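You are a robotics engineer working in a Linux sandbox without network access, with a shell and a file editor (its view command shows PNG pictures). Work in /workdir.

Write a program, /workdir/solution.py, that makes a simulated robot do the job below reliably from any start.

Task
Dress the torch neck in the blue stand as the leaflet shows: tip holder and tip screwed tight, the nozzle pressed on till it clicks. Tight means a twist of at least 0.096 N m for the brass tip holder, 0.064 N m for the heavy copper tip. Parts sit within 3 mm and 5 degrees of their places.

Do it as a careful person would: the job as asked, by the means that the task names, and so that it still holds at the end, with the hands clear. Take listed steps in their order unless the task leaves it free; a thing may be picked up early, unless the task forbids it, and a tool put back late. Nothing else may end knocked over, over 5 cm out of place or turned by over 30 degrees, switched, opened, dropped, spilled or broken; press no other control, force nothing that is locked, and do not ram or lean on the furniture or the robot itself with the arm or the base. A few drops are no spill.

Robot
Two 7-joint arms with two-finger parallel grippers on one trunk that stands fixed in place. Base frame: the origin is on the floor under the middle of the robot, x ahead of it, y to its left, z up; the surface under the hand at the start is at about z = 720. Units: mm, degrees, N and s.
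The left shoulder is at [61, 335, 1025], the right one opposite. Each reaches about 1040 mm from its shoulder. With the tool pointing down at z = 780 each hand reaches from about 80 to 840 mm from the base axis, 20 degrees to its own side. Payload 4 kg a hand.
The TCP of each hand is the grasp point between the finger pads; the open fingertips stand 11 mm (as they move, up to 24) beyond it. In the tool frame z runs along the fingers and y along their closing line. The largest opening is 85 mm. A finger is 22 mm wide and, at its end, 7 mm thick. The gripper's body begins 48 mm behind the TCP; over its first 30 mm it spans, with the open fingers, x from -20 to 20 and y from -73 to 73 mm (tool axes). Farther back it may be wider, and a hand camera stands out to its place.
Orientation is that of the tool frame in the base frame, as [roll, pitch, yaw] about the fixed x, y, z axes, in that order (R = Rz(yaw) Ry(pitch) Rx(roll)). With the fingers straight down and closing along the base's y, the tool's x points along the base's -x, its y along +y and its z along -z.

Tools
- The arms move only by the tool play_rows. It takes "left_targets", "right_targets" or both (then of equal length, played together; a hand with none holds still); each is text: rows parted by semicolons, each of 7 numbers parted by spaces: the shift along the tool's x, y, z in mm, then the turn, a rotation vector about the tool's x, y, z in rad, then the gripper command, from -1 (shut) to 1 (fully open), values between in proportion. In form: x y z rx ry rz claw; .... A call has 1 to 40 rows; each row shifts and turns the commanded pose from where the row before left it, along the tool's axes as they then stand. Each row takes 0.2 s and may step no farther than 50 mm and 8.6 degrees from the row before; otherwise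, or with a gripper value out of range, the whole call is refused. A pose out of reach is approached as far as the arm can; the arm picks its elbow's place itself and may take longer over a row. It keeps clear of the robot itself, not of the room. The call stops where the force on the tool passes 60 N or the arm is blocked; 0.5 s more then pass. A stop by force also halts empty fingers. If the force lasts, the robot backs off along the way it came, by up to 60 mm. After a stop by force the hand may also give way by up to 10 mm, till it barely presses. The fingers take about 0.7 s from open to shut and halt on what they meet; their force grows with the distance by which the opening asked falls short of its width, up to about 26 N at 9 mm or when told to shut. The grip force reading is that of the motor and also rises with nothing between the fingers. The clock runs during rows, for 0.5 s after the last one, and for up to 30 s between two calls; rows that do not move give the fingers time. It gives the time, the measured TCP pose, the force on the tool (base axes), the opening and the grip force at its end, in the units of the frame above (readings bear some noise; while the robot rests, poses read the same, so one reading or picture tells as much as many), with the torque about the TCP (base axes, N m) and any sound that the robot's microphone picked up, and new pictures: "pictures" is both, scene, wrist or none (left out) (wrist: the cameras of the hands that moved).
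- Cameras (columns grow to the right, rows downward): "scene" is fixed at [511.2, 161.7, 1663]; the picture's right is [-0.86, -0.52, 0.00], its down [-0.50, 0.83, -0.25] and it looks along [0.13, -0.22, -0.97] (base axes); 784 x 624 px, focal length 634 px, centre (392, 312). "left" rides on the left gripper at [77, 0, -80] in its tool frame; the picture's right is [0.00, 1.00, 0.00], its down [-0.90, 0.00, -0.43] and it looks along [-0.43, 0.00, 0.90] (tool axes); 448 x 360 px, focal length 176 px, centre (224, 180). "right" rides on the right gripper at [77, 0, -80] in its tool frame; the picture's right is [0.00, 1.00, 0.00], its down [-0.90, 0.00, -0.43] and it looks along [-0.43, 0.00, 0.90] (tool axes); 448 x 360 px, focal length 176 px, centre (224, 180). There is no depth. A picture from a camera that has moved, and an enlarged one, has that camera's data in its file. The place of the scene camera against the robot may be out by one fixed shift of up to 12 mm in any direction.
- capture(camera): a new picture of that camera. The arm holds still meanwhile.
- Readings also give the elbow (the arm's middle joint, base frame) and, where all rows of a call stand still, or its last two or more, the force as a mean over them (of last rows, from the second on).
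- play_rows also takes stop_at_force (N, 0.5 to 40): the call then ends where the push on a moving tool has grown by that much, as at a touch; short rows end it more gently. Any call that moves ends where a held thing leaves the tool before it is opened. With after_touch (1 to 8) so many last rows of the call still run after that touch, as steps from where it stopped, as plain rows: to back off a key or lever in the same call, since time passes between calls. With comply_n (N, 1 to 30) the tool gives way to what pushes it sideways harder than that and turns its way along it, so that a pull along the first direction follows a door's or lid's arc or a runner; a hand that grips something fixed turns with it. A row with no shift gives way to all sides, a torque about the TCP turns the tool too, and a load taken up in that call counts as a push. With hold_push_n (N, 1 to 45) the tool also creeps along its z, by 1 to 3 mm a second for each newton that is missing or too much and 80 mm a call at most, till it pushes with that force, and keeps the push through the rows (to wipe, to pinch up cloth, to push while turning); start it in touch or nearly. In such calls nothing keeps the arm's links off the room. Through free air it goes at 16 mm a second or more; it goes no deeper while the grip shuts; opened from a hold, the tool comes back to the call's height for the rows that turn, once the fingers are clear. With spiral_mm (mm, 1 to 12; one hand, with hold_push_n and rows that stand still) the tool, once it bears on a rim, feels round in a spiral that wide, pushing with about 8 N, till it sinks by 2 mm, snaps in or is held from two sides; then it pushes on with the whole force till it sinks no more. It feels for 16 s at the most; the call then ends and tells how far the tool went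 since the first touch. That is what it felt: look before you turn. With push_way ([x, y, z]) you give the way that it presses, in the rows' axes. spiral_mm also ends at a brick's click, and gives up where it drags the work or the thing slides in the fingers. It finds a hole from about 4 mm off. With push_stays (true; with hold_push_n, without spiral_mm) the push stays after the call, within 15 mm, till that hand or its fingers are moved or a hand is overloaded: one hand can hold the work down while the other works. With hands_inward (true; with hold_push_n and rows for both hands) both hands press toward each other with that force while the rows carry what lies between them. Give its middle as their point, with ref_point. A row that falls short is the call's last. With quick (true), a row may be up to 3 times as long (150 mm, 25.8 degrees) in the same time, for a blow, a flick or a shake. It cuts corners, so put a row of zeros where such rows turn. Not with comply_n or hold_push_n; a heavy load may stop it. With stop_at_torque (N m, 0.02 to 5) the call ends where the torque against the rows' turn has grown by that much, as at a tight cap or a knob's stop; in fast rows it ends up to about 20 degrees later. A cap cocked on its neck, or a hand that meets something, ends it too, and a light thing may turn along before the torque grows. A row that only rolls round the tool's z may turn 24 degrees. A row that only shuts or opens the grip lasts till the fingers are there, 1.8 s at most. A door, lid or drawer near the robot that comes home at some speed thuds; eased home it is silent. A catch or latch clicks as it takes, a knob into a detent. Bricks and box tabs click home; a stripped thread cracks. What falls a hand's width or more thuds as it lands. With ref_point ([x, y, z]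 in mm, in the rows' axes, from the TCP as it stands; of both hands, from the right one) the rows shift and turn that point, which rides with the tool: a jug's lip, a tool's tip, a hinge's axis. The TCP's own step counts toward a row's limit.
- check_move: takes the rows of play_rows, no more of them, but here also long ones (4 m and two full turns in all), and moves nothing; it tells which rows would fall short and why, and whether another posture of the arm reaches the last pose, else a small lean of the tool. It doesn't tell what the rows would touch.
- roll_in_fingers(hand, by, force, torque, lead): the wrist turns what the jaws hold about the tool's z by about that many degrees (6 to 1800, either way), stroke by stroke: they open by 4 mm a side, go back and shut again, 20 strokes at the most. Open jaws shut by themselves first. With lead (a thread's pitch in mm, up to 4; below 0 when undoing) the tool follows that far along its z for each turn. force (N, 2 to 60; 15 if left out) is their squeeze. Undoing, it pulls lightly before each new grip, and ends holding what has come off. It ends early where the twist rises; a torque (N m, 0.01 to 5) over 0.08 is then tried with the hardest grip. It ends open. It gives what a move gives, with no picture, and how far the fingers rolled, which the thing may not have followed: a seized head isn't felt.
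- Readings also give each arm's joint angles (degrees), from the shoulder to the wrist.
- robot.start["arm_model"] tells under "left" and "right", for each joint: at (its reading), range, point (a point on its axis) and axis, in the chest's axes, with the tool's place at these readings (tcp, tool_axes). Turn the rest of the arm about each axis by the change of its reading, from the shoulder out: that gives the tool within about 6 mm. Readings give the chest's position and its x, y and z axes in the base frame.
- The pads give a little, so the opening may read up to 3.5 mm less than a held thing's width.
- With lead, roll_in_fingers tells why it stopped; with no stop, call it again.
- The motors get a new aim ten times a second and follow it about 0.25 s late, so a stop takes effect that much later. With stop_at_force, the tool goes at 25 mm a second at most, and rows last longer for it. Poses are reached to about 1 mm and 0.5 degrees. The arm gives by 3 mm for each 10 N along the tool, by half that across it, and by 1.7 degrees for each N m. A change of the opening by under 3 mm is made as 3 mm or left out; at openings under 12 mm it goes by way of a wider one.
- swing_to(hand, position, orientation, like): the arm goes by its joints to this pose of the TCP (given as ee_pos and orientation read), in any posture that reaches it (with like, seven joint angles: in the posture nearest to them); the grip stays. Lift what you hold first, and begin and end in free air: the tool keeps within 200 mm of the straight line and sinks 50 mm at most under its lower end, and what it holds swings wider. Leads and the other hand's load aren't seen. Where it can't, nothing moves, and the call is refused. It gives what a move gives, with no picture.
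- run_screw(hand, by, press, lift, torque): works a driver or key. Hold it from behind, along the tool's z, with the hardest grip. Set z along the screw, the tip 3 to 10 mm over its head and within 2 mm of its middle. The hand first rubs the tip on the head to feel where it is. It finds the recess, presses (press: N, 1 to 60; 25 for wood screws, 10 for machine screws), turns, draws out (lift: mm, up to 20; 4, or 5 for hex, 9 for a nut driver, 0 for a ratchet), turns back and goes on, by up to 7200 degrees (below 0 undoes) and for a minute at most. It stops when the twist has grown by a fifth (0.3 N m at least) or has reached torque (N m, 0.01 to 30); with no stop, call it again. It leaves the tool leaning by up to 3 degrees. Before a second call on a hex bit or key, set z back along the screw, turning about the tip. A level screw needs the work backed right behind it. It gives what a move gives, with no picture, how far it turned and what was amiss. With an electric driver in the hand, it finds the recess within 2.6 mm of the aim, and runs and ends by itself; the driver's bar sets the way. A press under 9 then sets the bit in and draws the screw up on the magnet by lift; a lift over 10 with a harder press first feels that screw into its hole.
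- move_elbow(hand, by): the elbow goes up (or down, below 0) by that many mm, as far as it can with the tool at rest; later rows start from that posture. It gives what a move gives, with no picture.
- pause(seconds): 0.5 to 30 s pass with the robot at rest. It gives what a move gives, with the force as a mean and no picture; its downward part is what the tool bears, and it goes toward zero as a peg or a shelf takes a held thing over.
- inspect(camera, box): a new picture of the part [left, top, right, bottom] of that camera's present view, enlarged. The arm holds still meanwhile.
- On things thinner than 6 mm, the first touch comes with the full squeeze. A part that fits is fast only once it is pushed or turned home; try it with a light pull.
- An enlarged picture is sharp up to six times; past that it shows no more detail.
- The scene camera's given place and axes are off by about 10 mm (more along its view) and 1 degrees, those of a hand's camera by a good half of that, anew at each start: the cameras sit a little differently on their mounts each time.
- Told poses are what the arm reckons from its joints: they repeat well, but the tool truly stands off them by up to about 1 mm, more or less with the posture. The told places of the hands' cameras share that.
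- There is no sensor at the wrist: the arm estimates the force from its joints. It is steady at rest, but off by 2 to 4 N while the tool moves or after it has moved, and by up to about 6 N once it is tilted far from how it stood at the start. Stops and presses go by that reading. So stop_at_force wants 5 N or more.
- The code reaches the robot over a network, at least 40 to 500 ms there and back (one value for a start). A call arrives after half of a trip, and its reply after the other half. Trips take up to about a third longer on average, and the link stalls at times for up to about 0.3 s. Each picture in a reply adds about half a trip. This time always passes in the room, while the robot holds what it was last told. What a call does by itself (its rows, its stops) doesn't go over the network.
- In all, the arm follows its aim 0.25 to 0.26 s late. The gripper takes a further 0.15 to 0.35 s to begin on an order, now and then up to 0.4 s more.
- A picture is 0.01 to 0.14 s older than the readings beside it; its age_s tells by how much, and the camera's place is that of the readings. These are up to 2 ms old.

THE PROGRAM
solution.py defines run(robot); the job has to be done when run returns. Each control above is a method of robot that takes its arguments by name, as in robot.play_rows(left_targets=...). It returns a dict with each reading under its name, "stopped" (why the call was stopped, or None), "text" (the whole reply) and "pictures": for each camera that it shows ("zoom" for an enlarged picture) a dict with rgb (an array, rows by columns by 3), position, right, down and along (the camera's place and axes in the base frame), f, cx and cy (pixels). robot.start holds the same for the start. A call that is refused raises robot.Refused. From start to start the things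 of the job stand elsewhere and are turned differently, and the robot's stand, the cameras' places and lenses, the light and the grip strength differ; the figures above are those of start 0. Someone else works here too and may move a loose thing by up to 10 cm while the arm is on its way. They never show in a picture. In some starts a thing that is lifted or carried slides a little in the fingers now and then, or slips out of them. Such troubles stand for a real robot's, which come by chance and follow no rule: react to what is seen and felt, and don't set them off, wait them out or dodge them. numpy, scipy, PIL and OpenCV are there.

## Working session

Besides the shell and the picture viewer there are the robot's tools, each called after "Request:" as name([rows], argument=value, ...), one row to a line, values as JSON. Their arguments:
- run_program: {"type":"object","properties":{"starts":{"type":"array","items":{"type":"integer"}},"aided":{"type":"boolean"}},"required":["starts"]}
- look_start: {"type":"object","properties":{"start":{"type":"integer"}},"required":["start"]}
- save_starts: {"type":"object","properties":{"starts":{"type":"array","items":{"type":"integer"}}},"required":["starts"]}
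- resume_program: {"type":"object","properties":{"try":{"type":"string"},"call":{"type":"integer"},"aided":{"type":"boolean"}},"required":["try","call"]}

Start 0 reads:
time: 0.0
left_ee_pos: [442.9, 125.5, 1064.5]
left_orientation: [179.9, 0.0, -180.0]
left_force: [0.0, 0.0, 0.0]
left_ft_torque: [0.0, 0.0, 0.0]
left_width: 85.1
left_finger_force: 0.1
left_joint angles: [6.4, 20.0, -31.3, 81.7, 10.4, 81.2, 142.3]
left_elbow: [200.9, 320.8, 1421.0]
right_ee_pos: [499.2, -216.4, 1018.2]
right_orientation: [-180.0, 0.1, 179.8]
right_force: [0.0, 0.0, 0.0]
right_ft_torque: [0.0, 0.0, 0.0]
right_width: 85.1
right_finger_force: 0.1
right_joint angles: [-21.9, 33.4, -61.4, 84.0, 29.4, 79.9, 139.3]
right_elbow: [266.9, -423.0, 1379.0]
chest position: [-0.1, -0.1, 1024.8]
chest axes: [[1.0, -0.0004, 0.0], [0.0004, 1.0, 0.0], [0.0, 0.0, 1.0]]
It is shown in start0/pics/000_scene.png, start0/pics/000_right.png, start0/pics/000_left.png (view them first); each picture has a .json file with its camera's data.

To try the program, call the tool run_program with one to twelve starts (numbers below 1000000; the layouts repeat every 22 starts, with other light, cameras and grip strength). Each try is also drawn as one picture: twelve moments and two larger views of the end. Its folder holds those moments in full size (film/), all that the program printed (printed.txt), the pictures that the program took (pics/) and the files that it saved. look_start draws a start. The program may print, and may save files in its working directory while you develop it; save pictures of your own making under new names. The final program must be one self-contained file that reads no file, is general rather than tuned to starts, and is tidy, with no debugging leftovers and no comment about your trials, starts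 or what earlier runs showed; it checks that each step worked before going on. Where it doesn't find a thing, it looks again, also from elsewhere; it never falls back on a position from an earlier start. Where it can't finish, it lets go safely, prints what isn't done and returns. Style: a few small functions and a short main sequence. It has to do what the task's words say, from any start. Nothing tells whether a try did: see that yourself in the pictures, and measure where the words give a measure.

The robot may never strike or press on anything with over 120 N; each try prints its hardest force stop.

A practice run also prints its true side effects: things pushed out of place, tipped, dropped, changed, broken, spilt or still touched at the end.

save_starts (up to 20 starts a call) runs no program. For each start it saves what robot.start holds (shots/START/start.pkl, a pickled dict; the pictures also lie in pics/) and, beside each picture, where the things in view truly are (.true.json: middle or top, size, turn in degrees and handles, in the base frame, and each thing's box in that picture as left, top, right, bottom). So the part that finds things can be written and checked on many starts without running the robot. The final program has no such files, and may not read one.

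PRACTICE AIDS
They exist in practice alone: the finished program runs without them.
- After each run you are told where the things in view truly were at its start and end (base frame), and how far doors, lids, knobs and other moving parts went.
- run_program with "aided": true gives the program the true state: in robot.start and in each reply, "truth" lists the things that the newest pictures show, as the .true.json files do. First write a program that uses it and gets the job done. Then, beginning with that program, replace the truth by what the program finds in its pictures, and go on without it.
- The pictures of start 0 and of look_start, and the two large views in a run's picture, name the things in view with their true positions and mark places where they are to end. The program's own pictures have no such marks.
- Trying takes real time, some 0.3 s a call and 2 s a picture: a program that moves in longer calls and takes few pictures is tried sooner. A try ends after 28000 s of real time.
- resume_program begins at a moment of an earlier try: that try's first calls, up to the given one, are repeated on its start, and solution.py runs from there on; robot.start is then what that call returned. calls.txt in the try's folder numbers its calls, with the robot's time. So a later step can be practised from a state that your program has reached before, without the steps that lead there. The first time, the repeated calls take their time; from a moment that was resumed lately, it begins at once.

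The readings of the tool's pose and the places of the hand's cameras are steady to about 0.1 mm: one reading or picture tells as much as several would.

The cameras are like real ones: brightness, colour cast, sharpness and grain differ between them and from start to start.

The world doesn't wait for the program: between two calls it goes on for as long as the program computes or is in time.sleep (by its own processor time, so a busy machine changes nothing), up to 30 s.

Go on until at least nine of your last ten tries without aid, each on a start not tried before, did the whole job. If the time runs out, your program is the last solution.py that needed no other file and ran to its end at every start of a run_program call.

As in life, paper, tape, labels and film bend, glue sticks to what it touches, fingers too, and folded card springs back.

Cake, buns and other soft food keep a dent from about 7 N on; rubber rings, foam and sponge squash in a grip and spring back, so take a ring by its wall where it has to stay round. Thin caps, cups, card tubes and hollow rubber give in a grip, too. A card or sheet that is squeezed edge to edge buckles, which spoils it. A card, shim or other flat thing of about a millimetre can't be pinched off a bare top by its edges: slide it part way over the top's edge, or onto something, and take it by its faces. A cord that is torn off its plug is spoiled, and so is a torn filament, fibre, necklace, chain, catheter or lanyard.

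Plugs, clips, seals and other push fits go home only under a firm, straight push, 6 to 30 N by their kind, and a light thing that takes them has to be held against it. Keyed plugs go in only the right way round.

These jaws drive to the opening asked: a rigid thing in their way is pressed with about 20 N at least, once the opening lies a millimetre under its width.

```bash
cd /workdir; ls -laR . | head -50; cat start0/pics/*.json; nproc; python3 -V
```

```text
.:
total 16
drwxr-xr-x  4 agent agent 4096 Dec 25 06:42 .
drwxr-xr-x 22 root  root  4096 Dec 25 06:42 ..
drwxr-xr-x  2 agent agent 4096 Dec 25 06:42 pics
drwxr-xr-x  3 agent agent 4096 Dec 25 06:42 start0

./pics:
total 8
drwxr-xr-x 2 agent agent 4096 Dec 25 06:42 .
drwxr-xr-x 4 agent agent 4096 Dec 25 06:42 ..

./start0:
total 12
drwxr-xr-x 3 agent agent 4096 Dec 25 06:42 .
drwxr-xr-x 4 agent agent 4096 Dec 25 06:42 ..
drwxr-xr-x 2 agent agent 4096 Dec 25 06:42 pics

./start0/pics:
total 1132
drwxr-xr-x 2 agent agent   4096 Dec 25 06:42 .
drwxr-xr-x 3 agent agent   4096 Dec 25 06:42 ..
-rw-r--r-- 1 agent agent    193 Jan  1  1970 000_left.json
-rw-r--r-- 1 agent agent 268506 Jan  1  1970 000_left.png
-rw-r--r-- 1 agent agent    195 Jan  1  1970 000_right.json
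-rw-r--r-- 1 agent agent 241666 Jan  1  1970 000_right.png
-rw-r--r-- 1 agent agent    197 Jan  1  1970 000_scene.json
-rw-r--r-- 1 agent agent 620788 Jan  1  1970 000_scene.png
{"position": [365.2, 124.9, 1144.4], "right": [0.0005, 1.0, -0.0006], "down": [0.902, -0.0001, 0.4316], "along": [0.4316, -0.0008, -0.902], "f": 175.6, "cx": 224.0, "cy": 180.0, "age_s": 0.037}{"position": [422.1, -216.0, 1097.0], "right": [0.0036, 1.0, -0.001], "down": [0.9017, -0.0029, 0.4323], "along": [0.4323, -0.0024, -0.9017], "f": 175.6, "cx": 224.0, "cy": 180.0, "age_s": 0.037}{"position": [511.2, 161.7, 1663.0], "right": [-0.8552, -0.5183, 0.0], "down": [-0.5015, 0.8276, -0.2523], "along": [0.1308, -0.2158, -0.9676], "f": 634.0, "cx": 392.0, "cy": 312.0, "age_s": 0.025}2
Python 3.13.15
```

View /workdir/start0/pics/000_scene.png

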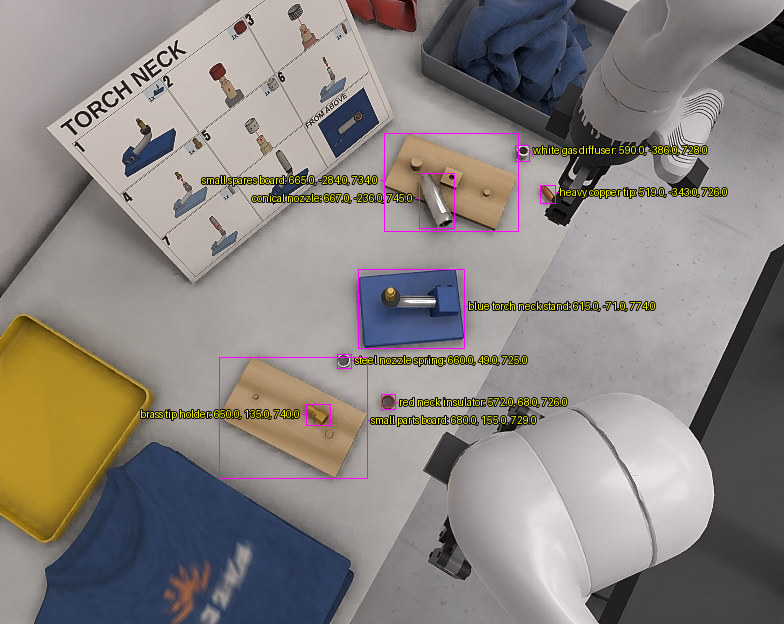

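View /workdir/start0/pics/000_right.png

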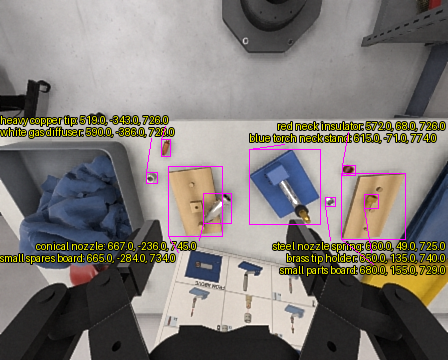

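View /workdir/start0/pics/000_left.png

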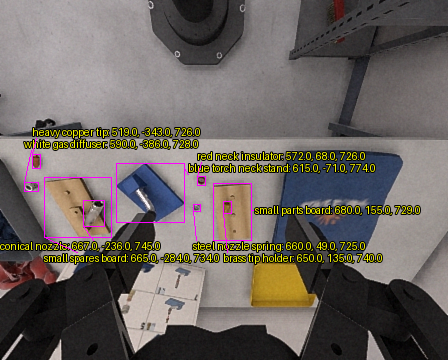

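Request:
save_starts(starts=[0,1,2,3,4,5,6,7,8,9,10,11])

```text
shots/0: start.pkl, pics/000_scene.true.json, pics/000_right.true.json, pics/000_left.true.json
shots/1: start.pkl, pics/000_scene.true.json, pics/000_right.true.json, pics/000_left.true.json
shots/2: start.pkl, pics/000_scene.true.json, pics/000_right.true.json, pics/000_left.true.json
shots/3: start.pkl, pics/000_scene.true.json, pics/000_right.true.json, pics/000_left.true.json
shots/4: start.pkl, pics/000_scene.true.json, pics/000_right.true.json, pics/000_left.true.json
shots/5: start.pkl, pics/000_scene.true.json, pics/000_right.true.json, pics/000_left.true.json
shots/6: start.pkl, pics/000_scene.true.json, pics/000_right.true.json, pics/000_left.true.json
shots/7: start.pkl, pics/000_scene.true.json, pics/000_right.true.json, pics/000_left.true.json
shots/8: start.pkl, pics/000_scene.true.json, pics/000_right.true.json, pics/000_left.true.json
shots/9: start.pkl, pics/000_scene.true.json, pics/000_right.true.json, pics/000_left.true.json
shots/10: start.pkl, pics/000_scene.true.json, pics/000_right.true.json, pics/000_left.true.json
shots/11: start.pkl, pics/000_scene.true.json, pics/000_right.true.json, pics/000_left.true.json
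```

```bash
cd /workdir; cat > solution.py <<'E'
import numpy as np, pickle
from PIL import Image
def run(robot):
    s=robot.start
    print({k:v for k,v in s.items() if k!='pictures'})
    print([m for m in dir(robot) if not m.startswith('_')])
    for i,b in enumerate([[40,0,400,290],[50,60,220,210],[150,0,320,140],[240,0,400,170],[120,130,320,290],[350,255,475,355],[380,125,570,240],[290,345,410,450]]):
        r=robot.inspect(camera='scene',box=b)
        print(r['text'], {k:(v.shape if k=='rgb' else v) for k,v in r['pictures']['zoom'].items()})
E
```

```text
(no output)
```

Request:
run_program(starts=[0], aided=true)

```text
start 0: the program ran to its end; ended at 2 s after 8 calls; force stops 0; side effects: none; picture: runs/002_start0/film.png
truly, at the start (base frame, mm): blue torch neck stand middle [615.0, -71.0, 774.0], turned 36.0 degrees; red neck insulator middle [572.0, 68.0, 726.0], turned -129.0 degrees; steel nozzle spring middle [660.0, 49.0, 725.0], turned -152.0 degrees; white gas diffuser middle [590.0, -386.0, 728.0], turned 157.0 degrees; brass tip holder middle [650.0, 135.0, 740.0], turned -5.0 degrees; heavy copper tip middle [519.0, -343.0, 726.0], turned -24.0 degrees; conical nozzle middle [667.0, -236.0, 745.0], turned -145.0 degrees; small spares board middle [665.0, -284.0, 734.0], turned -83.0 degrees; small parts board middle [680.0, 155.0, 729.0], turned -86.0 degrees
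truly, at the end (base frame, mm): blue torch neck stand middle [615.0, -71.0, 774.0], turned 36.0 degrees; red neck insulator middle [572.0, 68.0, 726.0], turned -129.0 degrees; steel nozzle spring middle [660.0, 49.0, 725.0], turned -152.0 degrees; white gas diffuser middle [590.0, -386.0, 728.0], turned 157.0 degrees; brass tip holder middle [650.0, 135.0, 740.0], turned -5.0 degrees; heavy copper tip middle [519.0, -343.0, 726.0], turned -24.0 degrees; conical nozzle middle [667.0, -236.0, 745.0], turned -145.0 degrees; small spares board middle [665.0, -284.0, 734.0], turned -83.0 degrees; small parts board middle [680.0, 155.0, 729.0], turned -86.0 degrees
[0.0026, 1.0, 0.0004], [0.0014, 0.0004, -1.0]]}}}
['Refused', 'start']
2.15 times; it has an f, cx and cy of its own {'position': array([ 511.2,  161.7, 1663. ]), 'right': array([-0.8552, -0.5183,  0.    ]), 'down': array([-0.5015,  0.8276, -0.2523]), 'along': array([ 0.1308, -0.2158, -0.9676]), 'f': 1364.2, 'cx': 762.1, 'cy': 671.3, 'age_s': 0.045, 'rgb': (624, 784, 3)}
4.16 times; it has an f, cx and cy of its own {'position': array([ 511.2,  161.7, 1663. ]), 'right': array([-0.8552, -0.5183,  0.    ]), 'down': array([-0.5015,  0.8276, -0.2523]), 'along': array([ 0.1308, -0.2158, -0.9676]), 'f': 2637.4, 'cx': 1461.1, 'cy': 1048.3, 'age_s': 0.029, 'rgb': (624, 784, 3)}
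4.46 times; it has an f, cx and cy of its own {'position': array([ 511.2,  161.7, 1663. ]), 'right': array([-0.8552, -0.5183,  0.    ]), 'down': array([-0.5015,  0.8276, -0.2523]), 'along': array([ 0.1308, -0.2158, -0.9676]), 'f': 2825.8, 'cx': 1091.8, 'cy': 1390.6, 'age_s': 0.02, 'rgb': (624, 784, 3)}
3.67 times; it has an f, cx and cy of its own {'position': array([ 511.2,  161.7, 1663. ]), 'right': array([-0.8552, -0.5183,  0.    ]), 'down': array([-0.5015,  0.8276, -0.2523]), 'along': array([ 0.1308, -0.2158, -0.9676]), 'f': 2327.1, 'cx': 656.3, 'cy': 1145.2, 'age_s': 0.034, 'rgb': (624, 784, 3)}
3.90 times; it has an f, cx and cy of its own {'position': array([ 511.2,  161.7, 1663. ]), 'right': array([-0.8552, -0.5183,  0.    ]), 'down': array([-0.5015,  0.8276, -0.2523]), 'along': array([ 0.1308, -0.2158, -0.9676]), 'f': 2472.6, 'cx': 1062.8, 'cy': 709.8, 'age_s': 0.041, 'rgb': (624, 784, 3)}
6.24 times; it has an f, cx and cy of its own {'position': array([ 511.2,  161.7, 1663. ]), 'right': array([-0.8552, -0.5183,  0.    ]), 'down': array([-0.5015,  0.8276, -0.2523]), 'along': array([ 0.1308, -0.2158, -0.9676]), 'f': 3956.1, 'cx': 264.1, 'cy': 355.7, 'age_s': 0.042, 'rgb': (624, 784, 3)}
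4.13 times; it has an f, cx and cy of its own {'position': array([ 511.2,  161.7, 1663. ]), 'right': array([-0.8552, -0.5183,  0.    ]), 'down': array([-0.5015,  0.8276, -0.2523]), 'along': array([ 0.1308, -0.2158, -0.9676]), 'f': 2616.0, 'cx': 49.5, 'cy': 846.4, 'age_s': 0.036, 'rgb': (624, 784, 3)}
5.94 times; it has an f, cx and cy of its own {'position': array([ 511.2,  161.7, 1663. ]), 'right': array([-0.8552, -0.5183,  0.    ]), 'down': array([-0.5015,  0.8276, -0.2523]), 'along': array([ 0.1308, -0.2158, -0.9676]), 'f': 3767.7, 'cx': 641.6, 'cy': -196.1, 'age_s': 0.029, 'rgb': (624, 784, 3)}
```

```bash
cd /workdir; ls -R runs/002_start0 shots/0; cat runs/002_start0/printed.txt | head -c 7000; echo; cat shots/0/pics/000_scene.true.json
```

```text
runs/002_start0:
calls.txt
film
film.png
pics
printed.txt
solution.py

runs/002_start0/film:
00_0s.png
01_0s.png
02_0s.png
03_0s.png
04_0s.png
05_0s.png
06_2s.png
07_2s.png
08_2s.png
09_2s.png
10_2s.png
11_2s.png

runs/002_start0/pics:
000_left.json
000_left.png
000_right.json
000_right.png
000_scene.json
000_scene.png
001_zoom.json
001_zoom.png
002_zoom.json
002_zoom.png
003_zoom.json
003_zoom.png
004_zoom.json
004_zoom.png
005_zoom.json
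005_zoom.png
006_zoom.json
006_zoom.png
007_zoom.json
007_zoom.png
008_zoom.json
008_zoom.png

shots/0:
pics
start.pkl

shots/0/pics:
000_left.json
000_left.png
000_left.true.json
000_right.json
000_right.png
000_right.true.json
000_scene.json
000_scene.png
000_scene.true.json
{'stopped': None, 'text': 'time: 0.0\nleft_ee_pos: [442.9, 125.5, 1064.5]\nleft_orientation: [179.9, 0.0, -180.0]\nleft_force: [0.0, 0.0, 0.0]\nleft_ft_torque: [0.0, 0.0, 0.0]\nleft_width: 85.1\nleft_finger_force: 0.1\nleft_joint angles: [6.4, 20.0, -31.3, 81.7, 10.4, 81.2, 142.3]\nleft_elbow: [200.9, 320.8, 1421.0]\nright_ee_pos: [499.2, -216.4, 1018.2]\nright_orientation: [-180.0, 0.1, 179.8]\nright_force: [0.0, 0.0, 0.0]\nright_ft_torque: [0.0, 0.0, 0.0]\nright_width: 85.1\nright_finger_force: 0.1\nright_joint angles: [-21.9, 33.4, -61.4, 84.0, 29.4, 79.9, 139.3]\nright_elbow: [266.9, -423.0, 1379.0]\nchest position: [-0.1, -0.1, 1024.8]\nchest axes: [[1.0, -0.0004, 0.0], [0.0004, 1.0, 0.0], [0.0, 0.0, 1.0]]', 'time': 0.0, 'left_ee_pos': [442.9, 125.5, 1064.5], 'left_orientation': [179.9, 0.0, -180.0], 'left_force': [0.0, 0.0, 0.0], 'left_ft_torque': [0.0, 0.0, 0.0], 'left_width': 85.1, 'left_finger_force': 0.1, 'left_joint angles': [6.4, 20.0, -31.3, 81.7, 10.4, 81.2, 142.3], 'left_elbow': [200.9, 320.8, 1421.0], 'right_ee_pos': [499.2, -216.4, 1018.2], 'right_orientation': [-180.0, 0.1, 179.8], 'right_force': [0.0, 0.0, 0.0], 'right_ft_torque': [0.0, 0.0, 0.0], 'right_width': 85.1, 'right_finger_force': 0.1, 'right_joint angles': [-21.9, 33.4, -61.4, 84.0, 29.4, 79.9, 139.3], 'right_elbow': [266.9, -423.0, 1379.0], 'chest position': [-0.1, -0.1, 1024.8], 'chest axes': [[1.0, -0.0004, 0.0], [0.0004, 1.0, 0.0], [0.0, 0.0, 1.0]], 'truth': [{'name': 'blue torch neck stand', 'centre': [615.0, -71.0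, 774.0], 'size': [150.0, 110.0, 109.0], 'yaw': 36.0, 'tilt': 0, 'foot_top_z': [720.0, 829.0]}, {'name': 'red neck insulator', 'centre': [572.0, 68.0, 726.0], 'size': [20.0, 20.0, 12.0], 'yaw': -129.0, 'tilt': 0, 'foot_top_z': [720.0, 732.0]}, {'name': 'steel nozzle spring', 'centre': [660.0, 49.0, 725.0], 'size': [20.0, 20.0, 10.0], 'yaw': -152.0, 'tilt': 0, 'foot_top_z': [720.0, 730.0]}, {'name': 'white gas diffuser', 'centre': [590.0, -386.0, 728.0], 'size': [19.0, 19.0, 17.0], 'yaw': 157.0, 'tilt': 0, 'foot_top_z': [720.0, 737.0]}, {'name': 'brass tip holder', 'centre': [650.0, 135.0, 740.0], 'size': [17.0, 20.0, 30.0], 'yaw': -5.0, 'tilt': 96, 'foot_top_z': [730.0, 750.0]}, {'name': 'heavy copper tip', 'centre': [519.0, -343.0, 726.0], 'size': [12.0, 12.0, 38.0], 'yaw': -24.0, 'tilt': 90, 'foot_top_z': [720.0, 732.0]}, {'name': 'conical nozzle', 'centre': [667.0, -236.0, 745.0], 'size': [27.0, 27.0, 84.0], 'yaw': -145.0, 'tilt': 90, 'foot_top_z': [732.0, 759.0]}, {'name': 'small spares board', 'centre': [665.0, -284.0, 734.0], 'size': [100.0, 190.0, 28.0], 'yaw': -83.0, 'tilt': 0, 'foot_top_z': [720.0, 748.0]}, {'name': 'small parts board', 'centre': [680.0, 155.0, 729.0], 'size': [100.0, 190.0, 19.0], 'yaw': -86.0, 'tilt': 0, 'foot_top_z': [720.0, 739.0]}], 'arm_model': {'left': {'at': [6.39, 20.02, -31.26, 81.68, 10.41, 81.19, 142.26], 'range': [[-175.0, 175.0], [-126.0, 126.0], [-175.0, 175.0], [2.0, 145.0], [-175.0, 175.0], [-117.0, 117.0], [-175.0, 175.0]], 'point': [[60.0, 330.0, -128.4], [60.6, 335.3, 0.0], [132.9, 333.7, 197.7], [200.7, 320.6, 396.5], [360.0, 189.6, 365.6], [442.7, 125.4, 349.4], [442.7, 125.5, 181.9]], 'axis': [[0.0, 0.0, -1.0], [0.1112, 0.9938, 0.0], [0.3402, -0.0381, 0.9396], [0.5797, 0.7952, -0.1776], [0.7819, -0.6042, -0.1535], [0.6116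, 0.7912, 0.001], [0.0004, 0.001, -1.0]], 'slides': [False, False, False, False, False, False, False], 'tcp': [442.7, 125.6, 39.9], 'tool_axes': [[-1.0, -0.0005, -0.0004], [-0.0005, 1.0, 0.001], [0.0004, 0.001, -1.0]]}, 'right': {'at': [-21.89, 33.35, -61.41, 83.99, 29.39, 79.9, 139.26], 'range': [[-175.0, 175.0], [-126.0, 126.0], [-175.0, 175.0], [2.0, 145.0], [-175.0, 175.0], [-117.0, 117.0], [-175.0, 175.0]], 'point': [[60.0, -330.0, -128.4], [58.0, -335.0, 0.0], [162.9, -384.0, 175.7], [267.1, -422.6, 354.5], [419.7, -284.5, 321.3], [498.9, -216.5, 302.9], [499.0, -216.3, 135.4]], 'axis': [[0.0, 0.0, 1.0], [0.3728, 0.9279, 0.0], [-0.5101, 0.2049, -0.8353], [-0.5022, 0.7175, 0.4827], [-0.7479, -0.6406, 0.1741], [-0.6506, 0.7594, -0.0006], [-0.0014, -0.0004, 1.0]], 'slides': [False, False, False, False, False, False, False], 'tcp': [499.2, -216.2, -6.6], 'tool_axes': [[-1.0, 0.0026, -0.0014], [0.0026, 1.0, 0.0004], [0.0014, 0.0004, -1.0]]}}}
['Refused', 'start']
2.15 times; it has an f, cx and cy of its own {'position': array([ 511.2,  161.7, 1663. ]), 'right': array([-0.8552, -0.5183,  0.    ]), 'down': array([-0.5015,  0.8276, -0.2523]), 'along': array([ 0.1308, -0.2158, -0.9676]), 'f': 1364.2, 'cx': 762.1, 'cy': 671.3, 'age_s': 0.045, 'rgb': (624, 784, 3)}
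4.16 times; it has an f, cx and cy of its own {'position': array([ 511.2,  161.7, 1663. ]), 'right': array([-0.8552, -0.5183,  0.    ]), 'down': array([-0.5015,  0.8276, -0.2523]), 'along': array([ 0.1308, -0.2158, -0.9676]), 'f': 2637.4, 'cx': 1461.1, 'cy': 1048.3, 'age_s': 0.029, 'rgb': (624, 784, 3)}
4.46 times; it has an f, cx and cy of its own {'position': array([ 511.2,  161.7, 1663. ]), 'right': array([-0.8552, -0.5183,  0.    ]), 'down': array([-0.5015,  0.8276, -0.2523]), 'along': array([ 0.1308, -0.2158, -0.9676]), 'f': 2825.8, 'cx': 1091.8, 'cy': 1390.6, 'age_s': 0.02, 'rgb': (624, 784, 3)}
3.67 times; it has an f, cx and cy of its own {'position': array([ 511.2,  161.7, 1663. ]), 'right': array([-0.8552, -0.5183,  0.    ]), 'down': array([-0.5015,  0.8276, -0.2523]), 'along': array([ 0.1308, -0.2158, -0.9676]), 'f': 2327.1, 'cx': 656.3, 'cy': 1145.2, 'age_s': 0.034, 'rgb': (624, 784, 3)}
3.90 times; it has an f, cx and cy of its own {'position': array([ 511.2,  161.7, 1663. ]), 'right': array([-0.8552, -0.5183,  0.    ]), 'down': array([-0.5015,  0.8276, -0.2523]), 'along': array([ 0.1308, -0.2158, -0.9676]), 'f': 2472.6, 'cx': 1062.8, 'cy': 709.8, 'age_s': 0.041, 'rgb': (624, 784, 3)}
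6.24 times; it has an f, cx and cy of its own {'position': array([ 511.2,  161.7, 1663. ]), 'right': array([-0.8552, -0.5183,  0.    ]), 'down': array([-0.5015,  0.8276, -0.2523]), 'along': array([ 0.1308, -0.2158, -0.9676]), 'f': 3956.1, 'cx': 264.1, 'cy': 355.7, 'age_s': 0.042, 'rgb': (624, 784, 3)}
4.13 times; it has an f, cx and cy of its own {'position': array([ 511.2,  161.7, 1663. ]), 'right': array([-0.8552, -0.5183,  0.    ]), 'down': array([-0.5015,  0.8276, -0.2523]), 'along': array([ 0.1308, -0.2158, -0.9676]), 'f': 2616.0, 'cx': 49.5, 'cy': 846.4, 'age_s': 0.036, 'rgb': (624, 784, 3)}
5.94 times; it has an f, cx and cy of its own {'position': array([ 511.2,  161.7, 1663. ]), 'right': array([-0.8552, -0.5183,  0.    ]), 'down': array([-0.5015,  0.8276, -0.2523]), 'along': array([ 0.1308, -0.2158, -0.9676]), 'f': 3767.7, 'cx': 641.6, 'cy': -196.1, 'age_s': 0.029, 'rgb': (624, 784, 3)}

{"time_s": 0.0, "things": [{"name": "blue torch neck stand", "centre": [615.0, -71.0, 774.0], "size": [150.0, 110.0, 109.0], "yaw": 36.0, "tilt": 0, "foot_top_z": [720.0, 829.0], "box": [358, 269, 464, 348]}, {"name": "red neck insulator", "centre": [572.0, 68.0, 726.0], "size": [20.0, 20.0, 12.0], "yaw": -129.0, "tilt": 0, "foot_top_z": [720.0, 732.0], "box": [381, 394, 395, 409]}, {"name": "steel nozzle spring", "centre": [660.0, 49.0, 725.0], "size": [20.0, 20.0, 10.0], "yaw": -152.0, "tilt": 0, "foot_top_z": [720.0, 730.0], "box": [337, 354, 351, 368]}, {"name": "white gas diffuser", "centre": [590.0, -386.0, 728.0], "size": [19.0, 19.0, 17.0], "yaw": 157.0, "tilt": 0, "foot_top_z": [720.0, 737.0], "box": [515, 145, 529, 161]}, {"name": "brass tip holder", "centre": [650.0, 135.0, 740.0], "size": [17.0, 20.0, 30.0], "yaw": -5.0, "tilt": 96, "foot_top_z": [730.0, 750.0], "box":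 [306, 404, 330, 425]}, {"name": "heavy copper tip", "centre": [519.0, -343.0, 726.0], "size": [12.0, 12.0, 38.0], "yaw": -24.0, "tilt": 90, "foot_top_z": [720.0, 732.0], "box": [540, 185, 555, 203]}, {"name": "conical nozzle", "centre": [667.0, -236.0, 745.0], "size": [27.0, 27.0, 84.0], "yaw": -145.0, "tilt": 90, "foot_top_z": [732.0, 759.0], "box": [419, 173, 454, 228]}, {"name": "small spares board", "centre": [665.0, -284.0, 734.0], "size": [100.0, 190.0, 28.0], "yaw": -83.0, "tilt": 0, "foot_top_z": [720.0, 748.0], "box": [384, 133, 518, 231]}, {"name": "small parts board", "centre": [680.0, 155.0, 729.0], "size": [100.0, 190.0, 19.0], "yaw": -86.0, "tilt": 0, "foot_top_z": [720.0, 739.0], "box": [219, 357, 367, 478]}]}
```

View /workdir/runs/002_start0/pics/001_zoom.png

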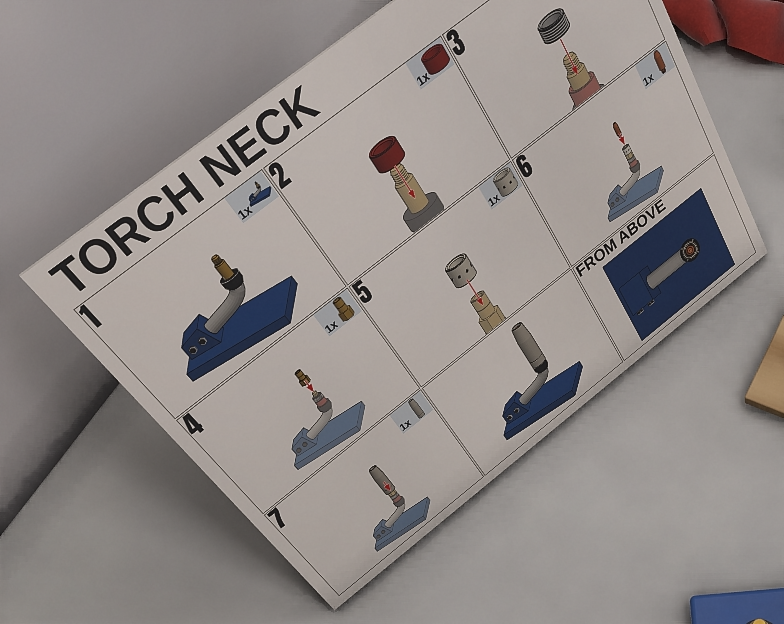

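View /workdir/runs/002_start0/pics/003_zoom.png

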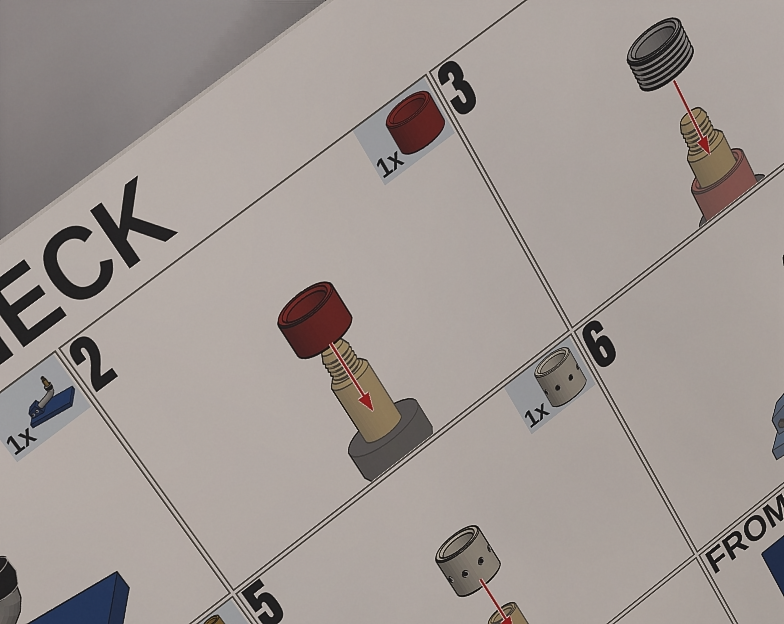

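View /workdir/runs/002_start0/pics/005_zoom.png

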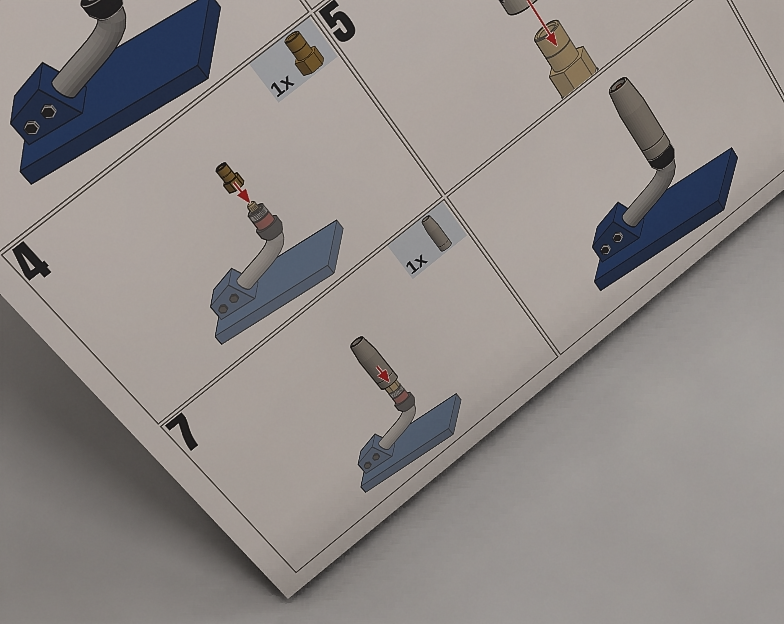

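View /workdir/runs/002_start0/pics/006_zoom.png

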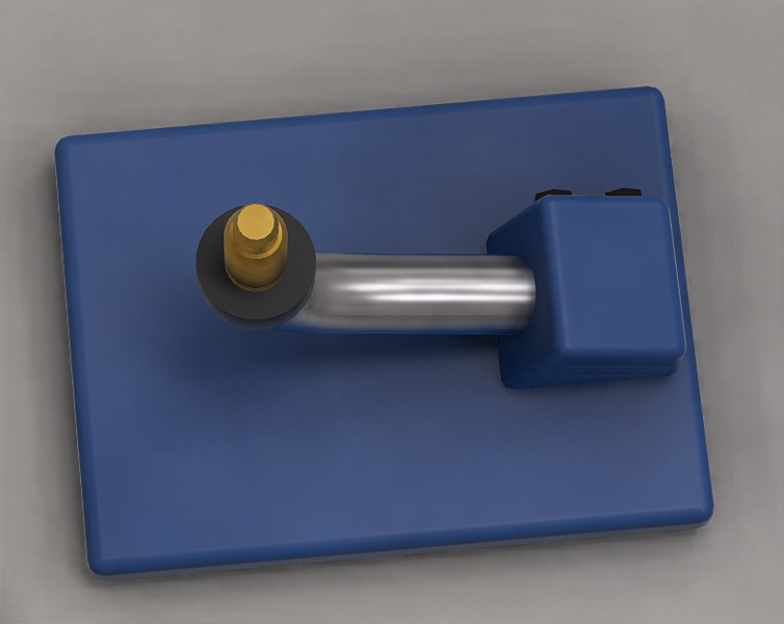

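View /workdir/runs/002_start0/pics/007_zoom.png

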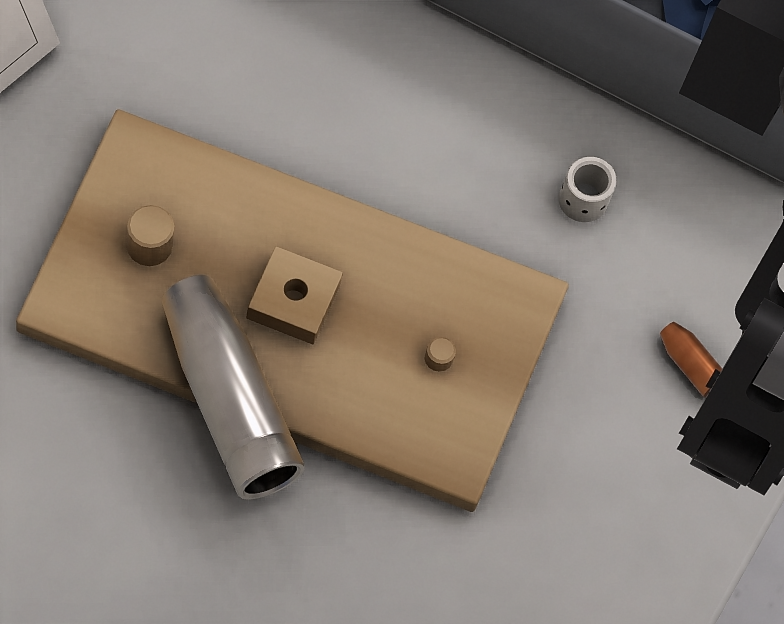

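View /workdir/runs/002_start0/pics/008_zoom.png

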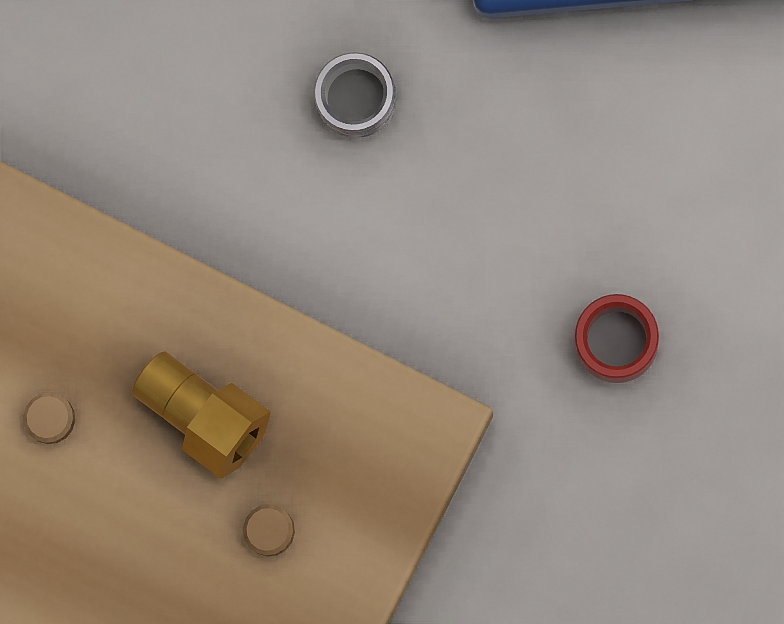

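```bash
cd /workdir; cat > /tmp/tr.py <<'E'
import json,sys,glob,pickle
for s in sys.argv[1:]:
    th={}
    for c in ['scene','left','right']:
        for t in json.load(open(f'shots/{s}/pics/000_{c}.true.json'))['things']:
            th.setdefault(t['name'],t)
    st=pickle.load(open(f'shots/{s}/start.pkl','rb'))
    print('==',s, st['left_ee_pos'],st['right_ee_pos'],st['chest position'],st['pictures']['scene']['position'],st['pictures']['scene']['f'],st['pictures']['left']['f'])
    for t in th.values(): print('  ',t['name'][:22].ljust(22),t['centre'],t['size'],t['yaw'],t['tilt'],t['foot_top_z'])
E
python3 /tmp/tr.py 1 2 3 4 5 6 7 8 9 10 11
python3 -c "
from PIL import Image
for k in range(2):
    W=Image.new('RGB',(784*3,624*2))
    for i in range(6):
        W.paste(Image.open(f'shots/{k*6+i}/pics/000_scene.png'),(784*(i%3),624*(i//3)))
    W.save(f'/tmp/m{k}.png')
"
```

```text
== 1 [424.9, 174.9, 1071.0] [561.0, -330.7, 987.7] [0.1, 0.0, 1024.7] [ 474.9 -124.8 1712.8] 839.3 175.6
   blue torch neck stand  [653.0, -103.0, 774.0] [150.0, 110.0, 109.0] -126.0 0 [720.0, 829.0]
   red neck insulator     [684.0, 152.0, 738.0] [20.0, 20.0, 12.0] -39.0 0 [732.0, 744.0]
   steel nozzle spring    [708.0, 87.0, 725.0] [20.0, 20.0, 10.0] -33.0 0 [720.0, 730.0]
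   white gas diffuser     [583.0, -247.0, 728.0] [19.0, 19.0, 17.0] 70.0 0 [720.0, 737.0]
   brass tip holder       [824.0, 168.0, 728.0] [17.0, 20.0, 30.0] 86.0 96 [718.0, 738.0]
   heavy copper tip       [760.0, -337.0, 738.0] [12.0, 12.0, 38.0] 165.0 90 [731.0, 745.0]
   conical nozzle         [726.0, -375.0, 739.0] [27.0, 27.0, 84.0] -35.0 103 [711.0, 767.0]
   small spares board     [712.0, -299.0, 734.0] [100.0, 190.0, 28.0] -92.0 0 [720.0, 748.0]Traceback (most recent call last):
  File "/tmp/tr.py", line 9, in <module>
    for t in th.values(): print('  ',t['name'][:22].ljust(22),t['centre'],t['size'],t['yaw'],t['tilt'],t['foot_top_z'])
                                                                          ~^^^^^^^^
KeyError: 'size'
```

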